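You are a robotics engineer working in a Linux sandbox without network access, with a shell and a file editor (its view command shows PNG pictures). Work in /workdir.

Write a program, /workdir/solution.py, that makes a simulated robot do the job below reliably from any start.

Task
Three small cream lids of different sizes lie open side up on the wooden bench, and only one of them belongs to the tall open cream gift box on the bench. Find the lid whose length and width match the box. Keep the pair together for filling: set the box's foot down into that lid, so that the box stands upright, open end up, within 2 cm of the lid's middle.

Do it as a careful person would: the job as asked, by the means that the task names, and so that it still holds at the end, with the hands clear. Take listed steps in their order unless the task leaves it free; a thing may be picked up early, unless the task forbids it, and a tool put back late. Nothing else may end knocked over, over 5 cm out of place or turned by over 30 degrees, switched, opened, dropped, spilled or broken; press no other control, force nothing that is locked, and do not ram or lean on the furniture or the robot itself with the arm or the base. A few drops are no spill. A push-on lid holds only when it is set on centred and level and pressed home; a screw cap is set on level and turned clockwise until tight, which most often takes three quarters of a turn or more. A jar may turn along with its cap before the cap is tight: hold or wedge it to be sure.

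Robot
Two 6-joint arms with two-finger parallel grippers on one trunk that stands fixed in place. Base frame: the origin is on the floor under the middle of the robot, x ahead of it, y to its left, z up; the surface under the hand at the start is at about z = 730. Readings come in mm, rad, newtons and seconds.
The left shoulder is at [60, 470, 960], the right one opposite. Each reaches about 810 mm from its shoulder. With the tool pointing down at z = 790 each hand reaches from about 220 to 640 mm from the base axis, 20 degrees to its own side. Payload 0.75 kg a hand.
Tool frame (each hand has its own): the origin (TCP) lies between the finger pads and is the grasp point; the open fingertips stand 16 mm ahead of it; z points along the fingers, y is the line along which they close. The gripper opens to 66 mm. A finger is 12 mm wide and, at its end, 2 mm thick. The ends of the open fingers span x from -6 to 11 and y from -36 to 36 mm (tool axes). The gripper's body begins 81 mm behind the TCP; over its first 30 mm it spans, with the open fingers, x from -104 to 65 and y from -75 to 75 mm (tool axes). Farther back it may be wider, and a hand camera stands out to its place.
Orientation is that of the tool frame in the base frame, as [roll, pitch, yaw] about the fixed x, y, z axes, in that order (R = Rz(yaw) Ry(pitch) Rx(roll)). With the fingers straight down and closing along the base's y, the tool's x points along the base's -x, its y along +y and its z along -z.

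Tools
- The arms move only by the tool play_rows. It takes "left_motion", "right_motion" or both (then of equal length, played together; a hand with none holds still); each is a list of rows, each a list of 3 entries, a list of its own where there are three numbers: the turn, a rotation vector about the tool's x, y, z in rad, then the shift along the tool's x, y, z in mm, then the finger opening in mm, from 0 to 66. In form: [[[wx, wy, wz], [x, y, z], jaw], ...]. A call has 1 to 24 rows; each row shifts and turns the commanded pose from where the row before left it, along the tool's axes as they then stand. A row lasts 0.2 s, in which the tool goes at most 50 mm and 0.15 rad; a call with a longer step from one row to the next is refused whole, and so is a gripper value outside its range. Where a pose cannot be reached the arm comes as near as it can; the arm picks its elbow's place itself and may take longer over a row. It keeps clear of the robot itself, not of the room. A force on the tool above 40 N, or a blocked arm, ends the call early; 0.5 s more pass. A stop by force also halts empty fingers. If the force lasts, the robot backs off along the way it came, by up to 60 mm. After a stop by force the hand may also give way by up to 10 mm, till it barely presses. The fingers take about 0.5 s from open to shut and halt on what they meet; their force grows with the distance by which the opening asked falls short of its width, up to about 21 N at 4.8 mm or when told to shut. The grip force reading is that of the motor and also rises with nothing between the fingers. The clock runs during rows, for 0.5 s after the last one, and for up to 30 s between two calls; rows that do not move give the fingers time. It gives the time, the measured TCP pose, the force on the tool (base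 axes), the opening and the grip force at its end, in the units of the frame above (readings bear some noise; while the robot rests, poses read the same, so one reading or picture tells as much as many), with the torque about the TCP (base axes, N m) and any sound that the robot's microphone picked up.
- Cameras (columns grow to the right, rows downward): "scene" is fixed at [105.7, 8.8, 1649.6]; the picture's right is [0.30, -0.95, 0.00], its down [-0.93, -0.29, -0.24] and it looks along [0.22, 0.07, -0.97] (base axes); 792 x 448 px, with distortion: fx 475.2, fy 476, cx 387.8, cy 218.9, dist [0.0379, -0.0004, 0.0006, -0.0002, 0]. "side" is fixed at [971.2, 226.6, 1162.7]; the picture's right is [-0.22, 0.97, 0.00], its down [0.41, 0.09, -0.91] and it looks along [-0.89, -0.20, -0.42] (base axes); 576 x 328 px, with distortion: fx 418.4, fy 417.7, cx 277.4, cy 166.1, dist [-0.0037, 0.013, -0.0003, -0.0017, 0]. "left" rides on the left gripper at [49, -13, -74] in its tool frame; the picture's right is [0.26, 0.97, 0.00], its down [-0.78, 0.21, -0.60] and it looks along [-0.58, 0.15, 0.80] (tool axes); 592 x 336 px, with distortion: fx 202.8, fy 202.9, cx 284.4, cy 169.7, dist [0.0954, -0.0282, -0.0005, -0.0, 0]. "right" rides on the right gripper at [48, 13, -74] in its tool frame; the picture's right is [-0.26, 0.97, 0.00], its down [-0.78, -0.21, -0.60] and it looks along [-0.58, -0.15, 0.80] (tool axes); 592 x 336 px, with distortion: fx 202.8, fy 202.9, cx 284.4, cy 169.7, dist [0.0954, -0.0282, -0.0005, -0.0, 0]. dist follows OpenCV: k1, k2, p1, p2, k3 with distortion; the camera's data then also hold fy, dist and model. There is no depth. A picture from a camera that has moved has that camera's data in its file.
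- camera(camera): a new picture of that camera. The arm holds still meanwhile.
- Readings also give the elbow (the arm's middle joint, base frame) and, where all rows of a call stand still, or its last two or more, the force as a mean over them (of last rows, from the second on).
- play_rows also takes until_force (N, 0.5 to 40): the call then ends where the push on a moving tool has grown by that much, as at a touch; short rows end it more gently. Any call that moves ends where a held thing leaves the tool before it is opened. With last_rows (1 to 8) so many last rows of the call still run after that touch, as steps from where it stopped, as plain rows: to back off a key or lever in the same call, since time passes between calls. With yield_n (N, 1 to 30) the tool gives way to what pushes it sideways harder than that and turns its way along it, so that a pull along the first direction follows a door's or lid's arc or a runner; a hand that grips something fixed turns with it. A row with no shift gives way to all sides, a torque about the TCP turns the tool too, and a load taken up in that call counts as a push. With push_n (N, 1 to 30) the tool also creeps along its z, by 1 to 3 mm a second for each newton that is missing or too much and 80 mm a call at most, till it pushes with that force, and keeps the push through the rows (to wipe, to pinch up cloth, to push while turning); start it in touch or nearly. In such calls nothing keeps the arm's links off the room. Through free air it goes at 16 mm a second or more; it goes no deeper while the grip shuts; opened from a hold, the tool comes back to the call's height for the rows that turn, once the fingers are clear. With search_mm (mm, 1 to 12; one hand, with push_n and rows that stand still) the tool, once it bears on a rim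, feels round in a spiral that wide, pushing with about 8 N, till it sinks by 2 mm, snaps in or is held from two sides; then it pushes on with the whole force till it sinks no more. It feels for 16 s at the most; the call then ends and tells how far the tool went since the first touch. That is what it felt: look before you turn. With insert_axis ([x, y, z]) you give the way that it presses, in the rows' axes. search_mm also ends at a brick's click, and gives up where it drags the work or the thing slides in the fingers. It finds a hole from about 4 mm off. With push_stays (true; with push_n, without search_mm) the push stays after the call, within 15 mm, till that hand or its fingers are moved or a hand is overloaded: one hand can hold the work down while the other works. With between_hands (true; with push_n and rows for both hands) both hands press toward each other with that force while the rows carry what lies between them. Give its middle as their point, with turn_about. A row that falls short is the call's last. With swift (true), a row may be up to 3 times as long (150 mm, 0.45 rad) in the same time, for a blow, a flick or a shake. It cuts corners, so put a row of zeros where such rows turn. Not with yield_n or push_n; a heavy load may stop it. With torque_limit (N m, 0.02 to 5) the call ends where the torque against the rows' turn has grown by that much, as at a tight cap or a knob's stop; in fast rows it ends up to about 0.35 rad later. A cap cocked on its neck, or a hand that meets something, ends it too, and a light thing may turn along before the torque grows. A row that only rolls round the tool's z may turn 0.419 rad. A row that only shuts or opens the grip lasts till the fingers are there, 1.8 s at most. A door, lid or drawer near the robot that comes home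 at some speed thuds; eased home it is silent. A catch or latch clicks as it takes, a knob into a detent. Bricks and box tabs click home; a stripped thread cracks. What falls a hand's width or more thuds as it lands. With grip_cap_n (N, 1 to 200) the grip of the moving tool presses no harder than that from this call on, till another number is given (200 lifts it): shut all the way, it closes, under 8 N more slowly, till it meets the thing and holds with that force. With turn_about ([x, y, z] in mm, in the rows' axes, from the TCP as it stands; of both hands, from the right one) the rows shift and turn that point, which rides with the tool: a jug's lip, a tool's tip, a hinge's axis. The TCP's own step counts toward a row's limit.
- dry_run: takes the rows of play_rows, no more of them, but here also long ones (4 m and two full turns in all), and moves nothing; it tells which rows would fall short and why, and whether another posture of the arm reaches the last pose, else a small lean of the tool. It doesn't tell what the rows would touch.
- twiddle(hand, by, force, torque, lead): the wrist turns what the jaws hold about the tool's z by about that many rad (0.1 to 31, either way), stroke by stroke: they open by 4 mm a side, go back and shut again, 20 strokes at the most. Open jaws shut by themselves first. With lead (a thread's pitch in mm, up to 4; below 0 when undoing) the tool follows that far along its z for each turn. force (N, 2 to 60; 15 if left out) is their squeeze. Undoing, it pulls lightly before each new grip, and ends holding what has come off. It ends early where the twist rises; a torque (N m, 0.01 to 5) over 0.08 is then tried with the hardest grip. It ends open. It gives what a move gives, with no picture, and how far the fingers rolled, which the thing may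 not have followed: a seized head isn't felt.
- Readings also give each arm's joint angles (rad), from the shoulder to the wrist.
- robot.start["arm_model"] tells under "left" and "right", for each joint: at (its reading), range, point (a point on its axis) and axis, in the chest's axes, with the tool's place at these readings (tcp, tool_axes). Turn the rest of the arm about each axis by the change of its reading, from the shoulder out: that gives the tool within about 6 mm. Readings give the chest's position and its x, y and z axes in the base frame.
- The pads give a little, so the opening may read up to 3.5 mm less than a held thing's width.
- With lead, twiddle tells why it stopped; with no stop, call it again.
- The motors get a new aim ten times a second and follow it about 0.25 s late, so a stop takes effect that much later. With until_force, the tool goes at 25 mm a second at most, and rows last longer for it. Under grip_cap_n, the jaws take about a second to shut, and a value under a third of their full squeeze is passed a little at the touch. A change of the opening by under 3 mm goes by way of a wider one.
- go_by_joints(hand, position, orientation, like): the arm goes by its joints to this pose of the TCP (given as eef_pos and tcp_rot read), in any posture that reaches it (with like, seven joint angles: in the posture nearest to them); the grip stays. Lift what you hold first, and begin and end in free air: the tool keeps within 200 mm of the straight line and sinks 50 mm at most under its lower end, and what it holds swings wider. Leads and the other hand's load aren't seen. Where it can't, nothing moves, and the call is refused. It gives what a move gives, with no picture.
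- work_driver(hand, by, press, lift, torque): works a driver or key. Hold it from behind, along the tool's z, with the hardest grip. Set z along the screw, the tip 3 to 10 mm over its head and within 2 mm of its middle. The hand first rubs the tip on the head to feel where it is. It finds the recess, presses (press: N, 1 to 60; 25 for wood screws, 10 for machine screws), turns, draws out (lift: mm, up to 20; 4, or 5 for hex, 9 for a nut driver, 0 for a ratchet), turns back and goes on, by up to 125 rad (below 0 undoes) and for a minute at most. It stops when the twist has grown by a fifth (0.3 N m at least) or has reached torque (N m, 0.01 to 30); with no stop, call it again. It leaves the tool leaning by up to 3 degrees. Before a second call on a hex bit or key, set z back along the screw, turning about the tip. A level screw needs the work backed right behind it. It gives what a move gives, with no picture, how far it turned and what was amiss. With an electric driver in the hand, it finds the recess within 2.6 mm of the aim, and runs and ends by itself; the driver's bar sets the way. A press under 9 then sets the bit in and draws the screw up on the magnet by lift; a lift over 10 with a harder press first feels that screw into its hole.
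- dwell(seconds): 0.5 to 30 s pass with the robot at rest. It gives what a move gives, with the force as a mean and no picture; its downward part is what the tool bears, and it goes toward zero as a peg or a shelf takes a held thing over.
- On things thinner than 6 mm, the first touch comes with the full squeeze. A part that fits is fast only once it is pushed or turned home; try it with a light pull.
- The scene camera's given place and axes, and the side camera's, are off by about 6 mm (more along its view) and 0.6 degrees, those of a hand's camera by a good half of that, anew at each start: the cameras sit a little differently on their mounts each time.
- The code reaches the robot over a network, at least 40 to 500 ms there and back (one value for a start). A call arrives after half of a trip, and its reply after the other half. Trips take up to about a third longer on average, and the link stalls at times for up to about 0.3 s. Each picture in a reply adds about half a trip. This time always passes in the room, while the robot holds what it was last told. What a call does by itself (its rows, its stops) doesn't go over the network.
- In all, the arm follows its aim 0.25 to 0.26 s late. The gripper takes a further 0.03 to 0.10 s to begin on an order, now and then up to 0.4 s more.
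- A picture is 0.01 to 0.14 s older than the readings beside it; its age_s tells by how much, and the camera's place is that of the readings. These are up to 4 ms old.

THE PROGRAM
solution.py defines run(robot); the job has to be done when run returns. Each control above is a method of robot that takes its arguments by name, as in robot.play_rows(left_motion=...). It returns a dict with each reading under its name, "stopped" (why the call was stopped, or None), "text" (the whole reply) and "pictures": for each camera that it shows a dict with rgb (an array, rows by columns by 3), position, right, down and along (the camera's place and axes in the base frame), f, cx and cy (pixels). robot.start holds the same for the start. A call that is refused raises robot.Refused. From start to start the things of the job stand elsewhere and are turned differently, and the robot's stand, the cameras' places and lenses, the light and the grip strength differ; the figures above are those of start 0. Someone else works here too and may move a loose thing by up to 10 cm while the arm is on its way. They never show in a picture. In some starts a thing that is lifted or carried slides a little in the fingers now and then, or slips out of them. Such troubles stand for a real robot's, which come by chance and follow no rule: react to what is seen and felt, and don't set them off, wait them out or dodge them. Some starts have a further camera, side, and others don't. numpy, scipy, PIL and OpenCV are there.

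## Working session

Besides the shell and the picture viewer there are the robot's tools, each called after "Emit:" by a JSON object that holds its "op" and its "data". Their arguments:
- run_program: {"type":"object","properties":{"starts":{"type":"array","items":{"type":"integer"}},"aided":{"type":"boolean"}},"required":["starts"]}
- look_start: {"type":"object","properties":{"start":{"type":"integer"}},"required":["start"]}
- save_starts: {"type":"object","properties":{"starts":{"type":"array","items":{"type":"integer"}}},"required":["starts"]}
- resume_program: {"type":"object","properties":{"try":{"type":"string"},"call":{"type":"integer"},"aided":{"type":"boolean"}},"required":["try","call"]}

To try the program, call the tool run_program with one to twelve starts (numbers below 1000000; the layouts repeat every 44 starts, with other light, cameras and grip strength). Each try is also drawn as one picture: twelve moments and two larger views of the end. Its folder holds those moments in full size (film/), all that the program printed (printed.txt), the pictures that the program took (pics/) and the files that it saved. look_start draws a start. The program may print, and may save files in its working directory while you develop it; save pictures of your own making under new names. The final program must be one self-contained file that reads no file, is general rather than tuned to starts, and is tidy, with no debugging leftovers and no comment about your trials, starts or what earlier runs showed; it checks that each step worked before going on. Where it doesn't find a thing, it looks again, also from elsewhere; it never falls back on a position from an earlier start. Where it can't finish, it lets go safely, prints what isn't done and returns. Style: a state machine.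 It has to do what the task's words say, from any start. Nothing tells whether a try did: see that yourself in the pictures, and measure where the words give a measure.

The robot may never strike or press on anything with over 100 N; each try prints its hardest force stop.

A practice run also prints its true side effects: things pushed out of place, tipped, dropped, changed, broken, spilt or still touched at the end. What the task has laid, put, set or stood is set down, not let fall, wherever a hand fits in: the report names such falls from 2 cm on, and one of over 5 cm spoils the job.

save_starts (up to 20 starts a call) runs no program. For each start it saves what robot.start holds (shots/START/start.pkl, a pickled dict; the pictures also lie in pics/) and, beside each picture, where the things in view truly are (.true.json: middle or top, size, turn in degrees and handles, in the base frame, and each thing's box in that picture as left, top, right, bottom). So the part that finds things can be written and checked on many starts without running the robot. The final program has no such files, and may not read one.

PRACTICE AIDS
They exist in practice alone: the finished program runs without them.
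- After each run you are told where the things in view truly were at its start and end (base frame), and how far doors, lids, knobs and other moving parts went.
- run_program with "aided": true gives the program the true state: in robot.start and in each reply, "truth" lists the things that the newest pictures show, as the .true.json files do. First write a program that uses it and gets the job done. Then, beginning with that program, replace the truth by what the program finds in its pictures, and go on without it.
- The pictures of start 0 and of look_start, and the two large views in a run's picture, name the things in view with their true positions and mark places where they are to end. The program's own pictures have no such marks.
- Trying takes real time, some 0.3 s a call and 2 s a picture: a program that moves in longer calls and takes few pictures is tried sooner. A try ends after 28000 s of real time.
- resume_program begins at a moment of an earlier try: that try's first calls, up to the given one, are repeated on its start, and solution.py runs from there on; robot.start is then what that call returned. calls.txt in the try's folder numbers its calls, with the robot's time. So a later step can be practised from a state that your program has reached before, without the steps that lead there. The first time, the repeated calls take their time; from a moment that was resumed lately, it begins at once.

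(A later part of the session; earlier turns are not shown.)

View /workdir/runs/041_start32/film.png

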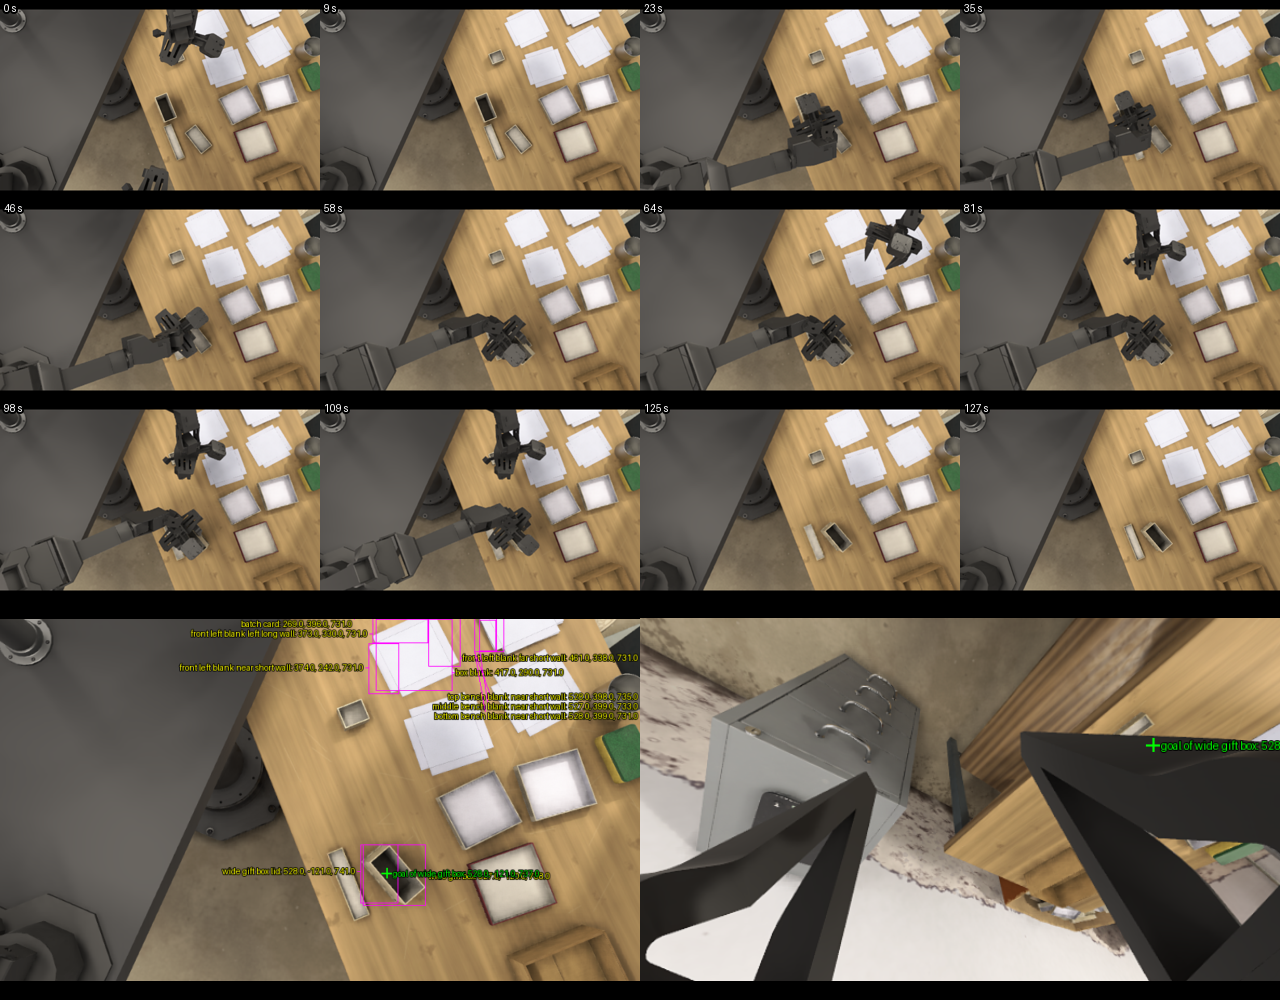

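Emit:
{"op": "run_program", "data": {"starts": [33,34,35,36,37], "aided": false}}

```text
start 33: the program ran to its end; ended at 123 s after 56 calls; force stops 0; side effects: none; picture: runs/042_start33/film.png
truly, at the start (base frame, mm): wide gift box middle [373.0, -56.0, 786.0], turned -45.0 degrees; wide gift box lid middle [523.0, -156.0, 741.0], turned -153.0 degrees; front right blank near short wall middle [382.0, 162.0, 731.0], turned to 0.0 degrees (shut 0.0, open 90.0); slim gift box lid middle [249.0, 164.0, 741.0], turned -45.0 degrees; front right blank right long wall middle [471.0, 160.0, 731.0], turned to 0.0 degrees (shut 0.0, open 90.0); box blank middle [431.0, 205.0, 731.0], turned -49.0 degrees; maroon gift box lid middle [362.0, -133.0, 736.0], turned -45.0 degrees; front right blank left long wall middle [392.0, 250.0, 731.0], turned to 0.0 degrees (shut 0.0, open 90.0); taped tray middle [534.0, 88.0, 739.0], turned -41.0 degrees; front left blank right long wall middle [356.0, 285.0, 731.0], turned to 0.0 degrees (shut 0.0, open 90.0); front left blank near short wall middle [268.0, 277.0, 731.0], turned to 0.0 degrees (shut 0.0, open 90.0); front right blank far short wall middle [480.0, 248.0, 731.0], turned to 0.0 degrees (shut 0.0, open 90.0); box blank middle [311.0, 325.0, 731.0], turned -42.0 degrees; rear right blank near short wall middle [518.0, 296.0, 731.0], turned to 0.0 degrees (shut 0.0, open 90.0); front left blank far short wall middle [355.0, 374.0, 731.0], turned to 0.0 degrees (shut 0.0, open 90.0); front left blank left long wall middle [266.0, 365.0, 731.0], turned to 0.0 degrees (shut 0.0, open 90.0)
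truly, at the end (base frame, mm): wide gift box middle [521.0, -166.0, 788.0], turned -154.0 degrees; wide gift box lid middle [522.0, -165.0, 741.0], turned -154.0 degrees; bone folder middle [258.0, 520.0, 733.0], turned -37.0 degrees; front left blank left long wall middle [266.0, 365.0, 731.0], turned to 0.0 degrees (shut 0.0, open 90.0); batch card middle [163.0, 431.0, 731.0], turned -45.0 degrees; front left blank far short wall middle [355.0, 374.0, 731.0], turned to 0.0 degrees (shut 0.0, open 90.0); banded bundle of 20 blanks middle [375.0, 615.0, 750.0], turned -43.0 degrees; box blank middle [311.0, 325.0, 731.0], turned -42.0 degrees; top bench blank near short wall middle [422.0, 433.0, 735.0], turned to -0.0 degrees (shut 0.0, open 90.0); middle bench blank near short wall middle [421.0, 435.0, 733.0], turned to 0.0 degrees (shut 0.0, open 90.0); top bench blank left long wall middle [423.0, 522.0, 735.0], turned to -0.0 degrees (shut 0.0, open 90.0); bottom bench blank near short wall middle [421.0, 434.0, 731.0], turned to 0.0 degrees (shut 0.0, open 90.0); front left blank near short wall middle [268.0, 277.0, 731.0], turned to 0.0 degrees (shut 0.0, open 90.0); box blank middle [467.0, 481.0, 735.0], turned -43.0 degrees; front left blank right long wall middle [356.0, 285.0, 731.0], turned to 0.0 degrees (shut 0.0, open 90.0); top bench blank right long wall middle [511.0, 440.0, 735.0], turned to -0.0 degrees (shut 0.0, open 90.0)
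truly, parts that move: front right blank near short wall turns from 0 (shut) to 90 (open) degrees: 0 at the start, 0 to 0 on the way, 0 at the end; front right blank right long wall turns from 0 (shut) to 90 (open) degrees: 0 at the start, 0 to 0 on the way, 0 at the end; front right blank left long wall turns from 0 (shut) to 90 (open) degrees: 0 at the start, 0 to 0 on the way, 0 at the end; front left blank right long wall turns from 0 (shut) to 90 (open) degrees: 0 at the start, 0 to 0 on the way, 0 at the end; front left blank near short wall turns from 0 (shut) to 90 (open) degrees: 0 at the start, 0 to 0 on the way, 0 at the end; front right blank far short wall turns from 0 (shut) to 90 (open) degrees: 0 at the start, 0 to 0 on the way, 0 at the end; rear right blank near short wall turns from 0 (shut) to 90 (open) degrees: 0 at the start, 0 to 0 on the way, 0 at the end; front left blank far short wall turns from 0 (shut) to 90 (open) degrees: 0 at the start, 0 to 0 on the way, 0 at the end
Done: the box stands in its lid.

start 34: the program ran to its end; ended at 221 s after 86 calls; force stops 0; side effects: none; picture: runs/042_start34/film.png
truly, at the start (base frame, mm): wide gift box middle [345.0, -1.0, 786.0], turned -45.0 degrees; wide gift box lid middle [515.0, 6.0, 741.0], turned -109.0 degrees; slim gift box lid middle [391.0, 164.0, 741.0], turned -45.0 degrees; front left blank near short wall middle [409.0, 277.0, 731.0], turned to 0.0 degrees (shut 0.0, open 90.0); front right blank near short wall middle [524.0, 162.0, 731.0], turned to 0.0 degrees (shut 0.0, open 90.0); front left blank right long wall middle [497.0, 285.0, 731.0], turned to 0.0 degrees (shut 0.0, open 90.0); front right blank left long wall middle [533.0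, 250.0, 731.0], turned to 0.0 degrees (shut 0.0, open 90.0); box blank middle [453.0, 325.0, 731.0], turned -42.0 degrees; box blank middle [573.0, 205.0, 731.0], turned -49.0 degrees; front left blank left long wall middle [408.0, 365.0, 731.0], turned to 0.0 degrees (shut 0.0, open 90.0); front right blank right long wall middle [612.0, 160.0, 731.0], turned to 0.0 degrees (shut 0.0, open 90.0); front left blank far short wall middle [496.0, 374.0, 731.0], turned to 0.0 degrees (shut 0.0, open 90.0); front right blank far short wall middle [622.0, 248.0, 731.0], turned to 0.0 degrees (shut 0.0, open 90.0); maroon gift box lid middle [504.0, -133.0, 736.0], turned -45.0 degrees; batch card middle [304.0, 431.0, 731.0], turned -45.0 degrees; taped tray middle [675.0, 88.0, 739.0], turned -41.0 degrees
truly, at the end (base frame, mm): wide gift box middle [495.0, 24.0, 788.0], turned -109.0 degrees; wide gift box lid middle [495.0, 25.0, 741.0], turned -109.0 degrees; batch card middle [304.0, 431.0, 731.0], turned -45.0 degrees; ink pad middle [240.0, 580.0, 738.0], turned -45.0 degrees; bone folder middle [399.0, 520.0, 733.0], turned -37.0 degrees; front left blank left long wall middle [408.0, 365.0, 731.0], turned to 0.0 degrees (shut 0.0, open 90.0); rubber stamp middle [191.0, 672.0, 769.0], turned -45.0 degrees; box blank middle [453.0, 325.0, 731.0], turned -42.0 degrees; front left blank near short wall middle [409.0, 277.0, 731.0], turned to 0.0 degrees (shut 0.0, open 90.0); front left blank far short wall middle [496.0, 374.0, 731.0], turned to 0.0 degrees (shut 0.0, open 90.0); banded bundle of 20 blanks middle [516.0, 615.0, 750.0], turned -43.0 degrees; top bench blank near short wall middle [564.0, 433.0, 735.0], turned to -0.0 degrees (shut 0.0, open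 90.0); middle bench blank near short wall middle [562.0, 435.0, 733.0], turned to 0.0 degrees (shut 0.0, open 90.0); stay tape reel middle [361.0, 757.0, 739.0], turned -45.0 degrees; top bench blank left long wall middle [564.0, 522.0, 735.0], turned to -0.0 degrees (shut 0.0, open 90.0); front left blank right long wall middle [497.0, 285.0, 731.0], turned to 0.0 degrees (shut 0.0, open 90.0)
truly, parts that move: front left blank near short wall turns from 0 (shut) to 90 (open) degrees: 0 at the start, 0 to 0 on the way, 0 at the end; front right blank near short wall turns from 0 (shut) to 90 (open) degrees: 0 at the start, 0 to 0 on the way, 0 at the end; front left blank right long wall turns from 0 (shut) to 90 (open) degrees: 0 at the start, 0 to 0 on the way, 0 at the end; front right blank left long wall turns from 0 (shut) to 90 (open) degrees: 0 at the start, 0 to 0 on the way, 0 at the end; front left blank left long wall turns from 0 (shut) to 90 (open) degrees: 0 at the start, 0 to 0 on the way, 0 at the end; front right blank right long wall turns from 0 (shut) to 90 (open) degrees: 0 at the start, 0 to 0 on the way, 0 at the end; front left blank far short wall turns from 0 (shut) to 90 (open) degrees: 0 at the start, 0 to 0 on the way, 0 at the end; front right blank far short wall turns from 0 (shut) to 90 (open) degrees: 0 at the start, 0 to 0 on the way, 0 at the end
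Done: the box stands in its lid.

start 35: the program ran to its end; ended at 20 s after 8 calls; force stops 0; side effects: none; picture: runs/042_start35/film.png
truly, at the start (base frame, mm): wide gift box middle [583.0, 32.0, 786.0], turned -45.0 degrees; wide gift box lid middle [660.0, -106.0, 741.0], turned -26.0 degrees; slim gift box lid middle [391.0, 164.0, 741.0], turned -45.0 degrees; front left blank near short wall middle [409.0, 277.0, 731.0], turned to 0.0 degrees (shut 0.0, open 90.0); front right blank near short wall middle [524.0, 162.0, 731.0], turned to 0.0 degrees (shut 0.0, open 90.0); front left blank right long wall middle [497.0, 285.0, 731.0], turned to 0.0 degrees (shut 0.0, open 90.0); maroon gift box lid middle [504.0, -133.0, 736.0], turned -45.0 degrees; front right blank left long wall middle [533.0, 250.0, 731.0], turned to 0.0 degrees (shut 0.0, open 90.0); box blank middle [453.0, 325.0, 731.0], turned -42.0 degrees; box blank middle [573.0, 205.0, 731.0], turned -49.0 degrees; front left blank left long wall middle [408.0, 365.0, 731.0], turned to 0.0 degrees (shut 0.0, open 90.0); front right blank right long wall middle [612.0, 160.0, 731.0], turned to 0.0 degrees (shut 0.0, open 90.0); front left blank far short wall middle [496.0, 374.0, 731.0], turned to 0.0 degrees (shut 0.0, open 90.0); front right blank far short wall middle [622.0, 248.0, 731.0], turned to 0.0 degrees (shut 0.0, open 90.0); batch card middle [304.0, 431.0, 731.0], turned -45.0 degrees; taped tray middle [675.0, 88.0, 739.0], turned -41.0 degrees
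truly, at the end (base frame, mm): wide gift box middle [583.0, 32.0, 786.0], turned -45.0 degrees; wide gift box lid middle [660.0, -106.0, 741.0], turned -26.0 degrees; batch card middle [304.0, 431.0, 731.0], turned -45.0 degrees; ink pad middle [240.0, 580.0, 738.0], turned -45.0 degrees; bone folder middle [399.0, 520.0, 733.0], turned -37.0 degrees; front left blank left long wall middle [408.0, 365.0, 731.0], turned to 0.0 degrees (shut 0.0, open 90.0); rubber stamp middle [191.0, 672.0, 769.0], turned -45.0 degrees; box blank middle [453.0, 325.0, 731.0], turned -42.0 degrees; front left blank near short wall middle [409.0, 277.0, 731.0], turned to 0.0 degrees (shut 0.0, open 90.0); front left blank far short wall middle [496.0, 374.0, 731.0], turned to 0.0 degrees (shut 0.0, open 90.0); banded bundle of 20 blanks middle [516.0, 615.0, 750.0], turned -43.0 degrees; front left blank right long wall middle [497.0, 285.0, 731.0], turned to 0.0 degrees (shut 0.0, open 90.0); top bench blank near short wall middle [564.0, 433.0, 735.0], turned to -0.0 degrees (shut 0.0, open 90.0); top bench blank left long wall middle [564.0, 522.0, 735.0], turned to -0.0 degrees (shut 0.0, open 90.0); stay tape reel middle [361.0, 757.0, 739.0], turned -45.0 degrees
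truly, parts that move: front left blank near short wall turns from 0 (shut) to 90 (open) degrees: 0 at the start, 0 to 0 on the way, 0 at the end; front right blank near short wall turns from 0 (shut) to 90 (open) degrees: 0 at the start, 0 to 0 on the way, 0 at the end; front left blank right long wall turns from 0 (shut) to 90 (open) degrees: 0 at the start, 0 to 0 on the way, 0 at the end; front right blank left long wall turns from 0 (shut) to 90 (open) degrees: 0 at the start, 0 to 0 on the way, 0 at the end; front left blank left long wall turns from 0 (shut) to 90 (open) degrees: 0 at the start, 0 to 0 on the way, 0 at the end; front right blank right long wall turns from 0 (shut) to 90 (open) degrees: 0 at the start, 0 to 0 on the way, 0 at the end; front left blank far short wall turns from 0 (shut) to 90 (open) degrees: 0 at the start, 0 to 0 on the way, 0 at the end; front right blank far short wall turns from 0 (shut) to 90 (open) degrees: 0 at the start, 0 to 0 on the way, 0 at the end
Not done: no hand can take the box to the lid.

start 36: the program ran to its end; ended at 170 s after 92 calls; force stops 1, the hardest at 40 N; side effects: none; picture: runs/042_start36/film.png
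truly, at the start (base frame, mm): wide gift box middle [472.0, 130.0, 786.0], turned -45.0 degrees; wide gift box lid middle [644.0, -84.0, 741.0], turned -90.0 degrees; maroon gift box lid middle [504.0, -132.0, 736.0], turned -45.0 degrees; slim gift box lid middle [391.0, 165.0, 741.0], turned -45.0 degrees; front left blank near short wall middle [409.0, 277.0, 731.0], turned to 0.0 degrees (shut 0.0, open 90.0); box blank middle [452.0, 325.0, 731.0], turned -42.0 degrees; front left blank left long wall middle [408.0, 366.0, 731.0], turned to 0.0 degrees (shut 0.0, open 90.0); front right blank near short wall middle [524.0, 163.0, 731.0], turned to 0.0 degrees (shut 0.0, open 90.0); front left blank right long wall middle [497.0, 285.0, 731.0], turned to 0.0 degrees (shut 0.0, open 90.0); front right blank left long wall middle [533.0, 251.0, 731.0], turned to 0.0 degrees (shut 0.0, open 90.0); batch card middle [304.0, 431.0, 731.0], turned -45.0 degrees; box blank middle [573.0, 205.0, 731.0], turned -49.0 degrees; front left blank far short wall middle [496.0, 374.0, 731.0], turned to 0.0 degrees (shut 0.0, open 90.0)
truly, at the end (base frame, mm): wide gift box middle [635.0, -94.0, 788.0], turned -95.0 degrees; wide gift box lid middle [635.0, -93.0, 741.0], turned -95.0 degrees; batch card middle [304.0, 431.0, 731.0], turned -45.0 degrees; ink pad middle [240.0, 580.0, 738.0], turned -45.0 degrees; bone folder middle [399.0, 520.0, 733.0], turned -37.0 degrees; front left blank left long wall middle [408.0, 366.0, 731.0], turned to 0.0 degrees (shut 0.0, open 90.0); rubber stamp middle [191.0, 672.0, 769.0], turned -45.0 degrees; box blank middle [452.0, 325.0, 731.0], turned -42.0 degrees; front left blank near short wall middle [409.0, 277.0, 731.0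], turned to 0.0 degrees (shut 0.0, open 90.0); front left blank far short wall middle [496.0, 374.0, 731.0], turned to 0.0 degrees (shut 0.0, open 90.0); banded bundle of 20 blanks middle [516.0, 615.0, 750.0], turned -43.0 degrees; top bench blank near short wall middle [564.0, 433.0, 735.0], turned to -0.0 degrees (shut 0.0, open 90.0); middle bench blank near short wall middle [562.0, 435.0, 733.0], turned to 0.0 degrees (shut 0.0, open 90.0); front left blank right long wall middle [497.0, 285.0, 731.0], turned to 0.0 degrees (shut 0.0, open 90.0); stay tape reel middle [360.0, 757.0, 739.0], turned -45.0 degrees; top bench blank left long wall middle [564.0, 522.0, 735.0], turned to -0.0 degrees (shut 0.0, open 90.0)
truly, parts that move: front left blank near short wall turns from 0 (shut) to 90 (open) degrees: 0 at the start, 0 to 0 on the way, 0 at the end; front left blank left long wall turns from 0 (shut) to 90 (open) degrees: 0 at the start, 0 to 0 on the way, 0 at the end; front right blank near short wall turns from 0 (shut) to 90 (open) degrees: 0 at the start, 0 to 0 on the way, 0 at the end; front left blank right long wall turns from 0 (shut) to 90 (open) degrees: 0 at the start, 0 to 0 on the way, 0 at the end; front right blank left long wall turns from 0 (shut) to 90 (open) degrees: 0 at the start, 0 to 0 on the way, 0 at the end; front left blank far short wall turns from 0 (shut) to 90 (open) degrees: 0 at the start, 0 to 0 on the way, 0 at the end; top bench blank near short wall turns from 0 (shut) to 90 (open) degrees: -0 at the start, -0 to -0 on the way, -0 at the end; middle bench blank near short wall turns from 0 (shut) to 90 (open) degrees: 0 at the start, 0 to 0 on the way, 0 at the end
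Done: the box stands in its lid.

start 37: the program ran to its end; ended at 147 s after 77 calls; force stops 3, the hardest at 40 N; side effects: none; picture: runs/042_start37/film.png
truly, at the start (base frame, mm): wide gift box middle [259.0, 115.0, 786.0], turned -45.0 degrees; wide gift box lid middle [514.0, -58.0, 741.0], turned -176.0 degrees; maroon gift box lid middle [398.0, -97.0, 736.0], turned -45.0 degrees; front right blank near short wall middle [417.0, 198.0, 731.0], turned to 0.0 degrees (shut 0.0, open 90.0); slim gift box lid middle [285.0, 200.0, 741.0], turned -45.0 degrees; box blank middle [467.0, 241.0, 731.0], turned -49.0 degrees; front right blank left long wall middle [427.0, 286.0, 731.0], turned to 0.0 degrees (shut 0.0, open 90.0); front right blank right long wall middle [506.0, 195.0, 731.0], turned to 0.0 degrees (shut 0.0, open 90.0); front left blank right long wall middle [391.0, 321.0, 731.0], turned to 0.0 degrees (shut 0.0, open 90.0); front left blank near short wall middle [303.0, 312.0, 731.0], turned to 0.0 degrees (shut 0.0, open 90.0); front right blank far short wall middle [516.0, 283.0, 731.0], turned to 0.0 degrees (shut 0.0, open 90.0); box blank middle [346.0, 361.0, 731.0], turned -42.0 degrees; taped tray middle [569.0, 124.0, 739.0], turned -41.0 degrees; front left blank far short wall middle [390.0, 409.0, 731.0], turned to 0.0 degrees (shut 0.0, open 90.0); rear right blank near short wall middle [553.0, 331.0, 731.0], turned to 0.0 degrees (shut 0.0, open 90.0); front left blank left long wall middle [302.0, 401.0, 731.0], turned to 0.0 degrees (shut 0.0, open 90.0)
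truly, at the end (base frame, mm): wide gift box middle [523.0, -64.0, 788.0], turned -176.0 degrees; wide gift box lid middle [523.0, -64.0, 741.0], turned -176.0 degrees; front left blank left long wall middle [302.0, 401.0, 731.0], turned to 0.0 degrees (shut 0.0, open 90.0); batch card middle [198.0, 467.0, 731.0], turned -45.0 degrees; bone folder middle [293.0, 555.0, 733.0], turned -37.0 degrees; box blank middle [346.0, 361.0, 731.0], turned -42.0 degrees; front left blank far short wall middle [390.0, 409.0, 731.0], turned to 0.0 degrees (shut 0.0, open 90.0); front left blank near short wall middle [303.0, 312.0, 731.0], turned to 0.0 degrees (shut 0.0, open 90.0); top bench blank near short wall middle [457.0, 469.0, 735.0], turned to -0.0 degrees (shut 0.0, open 90.0); middle bench blank near short wall middle [456.0, 470.0, 733.0], turned to 0.0 degrees (shut 0.0, open 90.0); bottom bench blank near short wall middle [457.0, 470.0, 731.0], turned to 0.0 degrees (shut 0.0, open 90.0); front left blank right long wall middle [391.0, 321.0, 731.0], turned to 0.0 degrees (shut 0.0, open 90.0); top bench blank left long wall middle [458.0, 557.0, 735.0], turned to -0.0 degrees (shut 0.0, open 90.0); banded bundle of 20 blanks middle [410.0, 651.0, 750.0], turned -43.0 degrees; middle bench blank left long wall middle [459.0, 559.0, 733.0], turned to 0.0 degrees (shut 0.0, open 90.0); box blank middle [502.0, 516.0, 735.0], turned -43.0 degrees
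truly, parts that move: front right blank near short wall turns from 0 (shut) to 90 (open) degrees: 0 at the start, 0 to 0 on the way, 0 at the end; front right blank left long wall turns from 0 (shut) to 90 (open) degrees: 0 at the start, 0 to 0 on the way, 0 at the end; front right blank right long wall turns from 0 (shut) to 90 (open) degrees: 0 at the start, 0 to 0 on the way, 0 at the end; front left blank right long wall turns from 0 (shut) to 90 (open) degrees: 0 at the start, 0 to 0 on the way, 0 at the end; front left blank near short wall turns from 0 (shut) to 90 (open) degrees: 0 at the start, 0 to 0 on the way, 0 at the end; front right blank far short wall turns from 0 (shut) to 90 (open) degrees: 0 at the start, 0 to 0 on the way, 0 at the end; front left blank far short wall turns from 0 (shut) to 90 (open) degrees: 0 at the start, 0 to 0 on the way, 0 at the end; rear right blank near short wall turns from 0 (shut) to 90 (open) degrees: 0 at the start, 0 to 0 on the way, 0 at the end
Done: the box stands in its lid.
```

View /workdir/runs/042_start35/film.png

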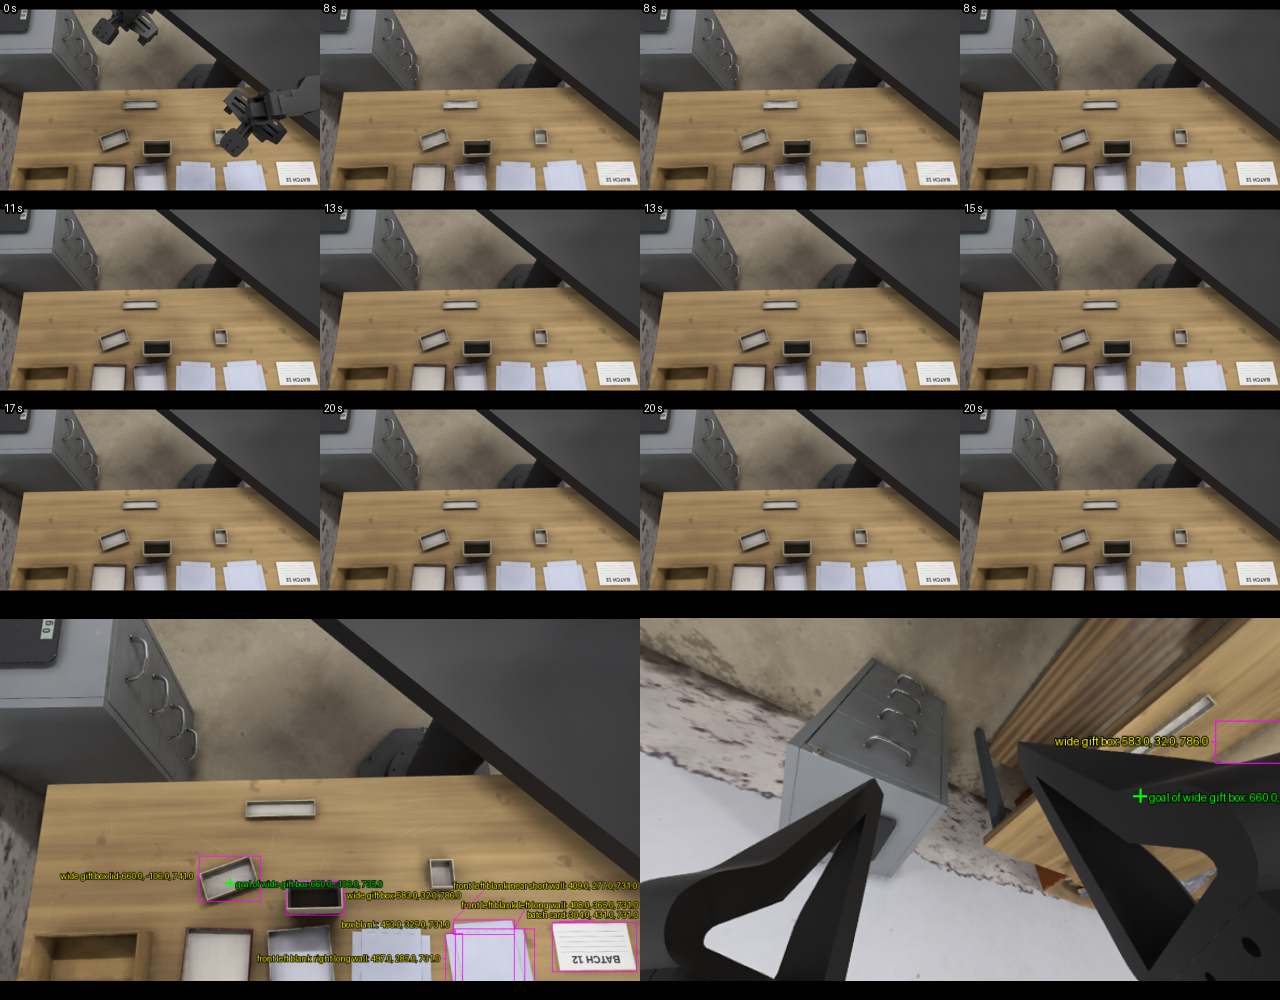

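```bash
cd /workdir && cat runs/042_start35/calls.txt; cat runs/042_start35/printed.txt; wc -l src/*
```

```text
1 3.9 s play_rows
2 7.6 s play_rows
3 7.8 s camera
4 10.5 s camera
5 12.6 s camera
6 14.9 s camera
7 17.4 s camera
8 19.8 s camera
Not done: no hand can take the box to the lid.
   96 src/a_head.py
  123 src/b_vision.py
  225 src/c_fit.py
  227 src/d_arm.py
  185 src/e_plan.py
  404 src/f_job.py
 1260 total
```

```bash
cd /workdir && cat src/a_head.py src/b_*.py
```

```text
"""Stand the tall gift box in the lid that matches it.

The box and the lids are found by their cream rims. One hand carries the box,
the camera of the other hand watches its foot, and the foot goes into the lid
corner first. Lengths are in mm, angles in rad, poses are 4 x 4 matrices.
"""
from collections import Counter, namedtuple
from contextlib import suppress
from itertools import product

import cv2
import numpy as np
from scipy.spatial.transform import Rotation

BENCH_Z = 730.0
BOX = np.array([89.0, 44.0, 113.0])     # the gift box: length, width, height
LID_EXCESS = 6.0                        # a lid is this much longer and wider than its box
LID = np.array([BOX[0] + LID_EXCESS, BOX[1] + LID_EXCESS, 22.0])
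BOARD = 2.0                             # thickness of the card
UP = np.array([0.0, 0.0, 1.0])
DEG = np.pi / 180
inv = np.linalg.inv
norm = np.linalg.norm


# ------------------------------------------------------------------ geometry

def rot(vector):
    return Rotation.from_rotvec(vector).as_matrix()


def rotvec(matrix):
    return Rotation.from_matrix(matrix).as_rotvec()


def rx(a):
    return np.array([[1, 0, 0], [0, np.cos(a), -np.sin(a)], [0, np.sin(a), np.cos(a)]])


def ry(a):
    return np.array([[np.cos(a), 0, np.sin(a)], [0, 1, 0], [-np.sin(a), 0, np.cos(a)]])


def rz(a):
    return np.array([[np.cos(a), -np.sin(a), 0], [np.sin(a), np.cos(a), 0], [0, 0, 1]])


def unit(v):
    return v / (norm(v, axis=-1, keepdims=True) + 1e-12)


def frame(rotation=np.eye(3), position=(0, 0, 0)):
    pose = np.eye(4)
    pose[:3, :3], pose[:3, 3] = rotation, position
    return pose


def shift(x, y, z):
    return frame(position=(x, y, z))


def apply(pose, points):
    return np.asarray(points, float) @ pose[:3, :3].T + pose[:3, 3]


def turn_about(pivot, rotation):
    return frame(rotation, pivot - rotation @ pivot)


def on_bench(x, y, yaw):
    return frame(rz(yaw), (x, y, BENCH_Z))


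def yaw_of(pose):
    return np.arctan2(pose[1, 0], pose[0, 0])


def tilt_of(pose):
    return np.arccos(np.clip(pose[2, 2], -1, 1))


def gap(a, b):
    """Distance and angle between two poses."""
    return norm(a[:3, 3] - b[:3, 3]), norm(rotvec(a[:3, :3].T @ b[:3, :3]))


def blend(a, b, t):
    turn = rotvec(a[:3, :3].T @ b[:3, :3])
    return frame(a[:3, :3] @ rot(t * turn), (1 - t) * a[:3, 3] + t * b[:3, 3])


def facing_like(pose, other):
    """Of the two poses that a half turn makes alike, the one nearer to `other`."""
    return pose if pose[:3, 0] @ other[:3, 0] >= 0 else pose @ frame(rz(np.pi))


# -------------------------------------------------------------------- vision

class View:
    """A picture with its camera."""

    def __init__(self, picture):
        axes = np.column_stack([picture[k] for k in ("right", "down", "along")])
        self.pose = frame(rot(rotvec(axes)), picture["position"])
        self.focal = np.array([picture["f"], picture.get("fy", picture["f"])])
        self.centre = np.array([picture["cx"], picture["cy"]])
        self.dist = picture.get("dist", np.zeros(5))
        self.rgb = np.asarray(picture["rgb"], np.float32) + 15
        self.size = np.array(self.rgb.shape[1::-1])
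        self.black = 0.36 * np.percentile(self.rgb[..., 0], 85)     # the robot is darker than this

    @property
    def eye(self):
        return self.pose[:3, 3]

    def project(self, points):
        """Pixels of base-frame points; those out of the lens's field get negative ones."""
        p = (points - self.eye) @ self.pose[:3, :3]
        depth = np.maximum(p[..., 2], 1e-3)
        x, y = p[..., 0] / depth, p[..., 1] / depth
        k1, k2, p1, p2, k3 = self.dist
        r2 = x * x + y * y
        radial = 1 + r2 * (k1 + r2 * (k2 + r2 * k3))
        xy = np.stack([x * radial + 2 * p1 * x * y + p2 * (r2 + 2 * x * x),
                       y * radial + p1 * (r2 + 2 * y * y) + 2 * p2 * x * y], -1)
        return np.where(r2[..., None] < 3.2, xy * self.focal + self.centre, -99.0)

    def shows(self, pixels, margin=0):
        return np.all((pixels >= margin) & (pixels <= self.size - 1 - margin), axis=-1)

    def sample(self, pixels):
        return cv2.remap(self.rgb, pixels.astype(np.float32), None, cv2.INTER_LINEAR,
                         borderMode=cv2.BORDER_REPLICATE)


# A rectangular rim, as it would be if it lay at the height of a lid's rim.
Rim = namedtuple("Rim", "middle yaw length width score shade")
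MAP_STEP, MAP_REACH, MAP_MIDDLE = 1.5, 450.0, np.array([470.0, 0.0])


def map_points(turn, cells):
    """Base-frame points of cells (column, row) of a map of the bench that is turned by `turn`."""
    xy = (cells * MAP_STEP - MAP_REACH) @ rz(turn)[:2, :2].T + MAP_MIDDLE
    return np.concatenate([xy, np.full(xy.shape[:-1] + (1,), BENCH_Z + LID[2])], -1)


def ridges(brightness, span):
    """How clearly (0 to 1) a thin bright line runs along the row through each cell."""
    smooth = cv2.blur(brightness, (5, 1))
    rise, fall = (smooth - np.roll(smooth, s, 0) for s in (span, -span))
    strength = 0.25 * np.maximum(rise, fall).clip(0, 0.3) + np.minimum(rise, fall).clip(-0.05)
    return cv2.dilate(np.clip((strength - 0.02) / 0.1, 0, 1), np.ones((3, 1)))


def rectangles(along, across, arm=12, smallest=16, largest=115):
    """Rectangles (score, left, top, right, bottom) whose four sides lie on ridges."""
    def corners(sx, sy):
        a = cv2.blur(along, (arm, 1), anchor=(0 if sx > 0 else arm - 1, 0))
        b = cv2.blur(across, (1, arm), anchor=(0, 0 if sy > 0 else arm - 1))
        both = cv2.GaussianBlur(a * b, (0, 0), 0.8)
        return np.argwhere((both > 0.15) & (both == cv2.dilate(both, np.ones((5, 5)))))[:, ::-1]

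    rows, columns = np.cumsum(along, 1), np.cumsum(across, 0)
    found = []
    for sy in (1, -1):
        first, second = corners(1, sy), corners(-1, -sy)
        span = (second[None] - first[:, None]) * (1, sy)
        i, j = np.nonzero(np.all((span >= smallest) & (span <= largest), -1))
        (x0, y0), (x1, y1) = np.minimum(first[i], second[j]).T, np.maximum(first[i], second[j]).T
        sides = np.array([(rows[y, x1] - rows[y, x0]) / (x1 - x0) for y in (y0, y1)]
                         + [(columns[y1, x] - columns[y0, x]) / (y1 - y0) for x in (x0, x1)])
        score = 0.7 * sides.mean(0) + 0.3 * sides.min(0)
        found += [r for r in zip(score, x0, y0, x1, y1) if r[0] > 0.45]
    return found


def find_rims(view):
    """The rims in a picture that have grey card inside and wood around them."""
    n = int(2 * MAP_REACH / MAP_STEP)
    cells = np.stack(np.meshgrid(np.arange(n), np.arange(n)), -1).astype(float)
    flat = np.log(view.sample(view.project(map_points(0, cells))))
    pixel = (view.eye[2] - BENCH_Z) / view.focal[0]
    span = int(np.clip(round(1.8 * pixel / MAP_STEP), 2, 4))
    found = []
    for turn in np.arange(0, 90, 2.5) * DEG:
        matrix = cv2.getRotationMatrix2D((n / 2, n / 2), turn / DEG, 1)
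        image = cv2.warpAffine(flat, matrix, (n, n), borderMode=cv2.BORDER_REPLICATE)
        bright, warmth = image[..., 1].copy(), image[..., 0] - image[..., 2]
        for score, x0, y0, x1, y1 in rectangles(ridges(bright, span), ridges(bright.T, span).T):
            if min(x0, y0) < 10:
                continue
            inside = np.s_[y0 + 3:y1 - 2, x0 + 3:x1 - 2]
            around = np.s_[y0 - 10:y1 + 11, x0 - 10:x1 + 11]
            if np.percentile(warmth[around], 80) - np.percentile(warmth[inside], 85) < 0.15:
                continue
            rim = np.median(bright[[y0, y1], x0:x1])
            size = np.array([x1 - x0, y1 - y0]) * MAP_STEP + BOARD
            middle = map_points(turn, np.array([x0 + x1, y0 + y1]) / 2)[:2]
            found.append(Rim(middle, turn + (size[1] > size[0]) * np.pi / 2, size.max(), size.min(),
                             score, rim - np.percentile(bright[inside], 35)))
    rims = []
    for rim in sorted(found, key=lambda r: -r.score):
        if all(norm(rim.middle - r.middle) + abs(rim.length - r.length) / 2 > 12 for r in rims):
            rims.append(rim)
    return rims


def warmth_at(view, points):
    colours = np.log(view.sample(view.project(points)[None])[0])
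    return colours[:, 0] - colours[:, 2]


def raised(view, rim, height):
    """The pose and the length and width of a thing of this height that has this rim."""
    scale = (view.eye[2] - BENCH_Z - height) / (view.eye[2] - BENCH_Z - LID[2])
    middle = view.eye[:2] + scale * (rim.middle - view.eye[:2])
    return on_bench(*middle, rim.yaw), scale * np.array([rim.length, rim.width])
```

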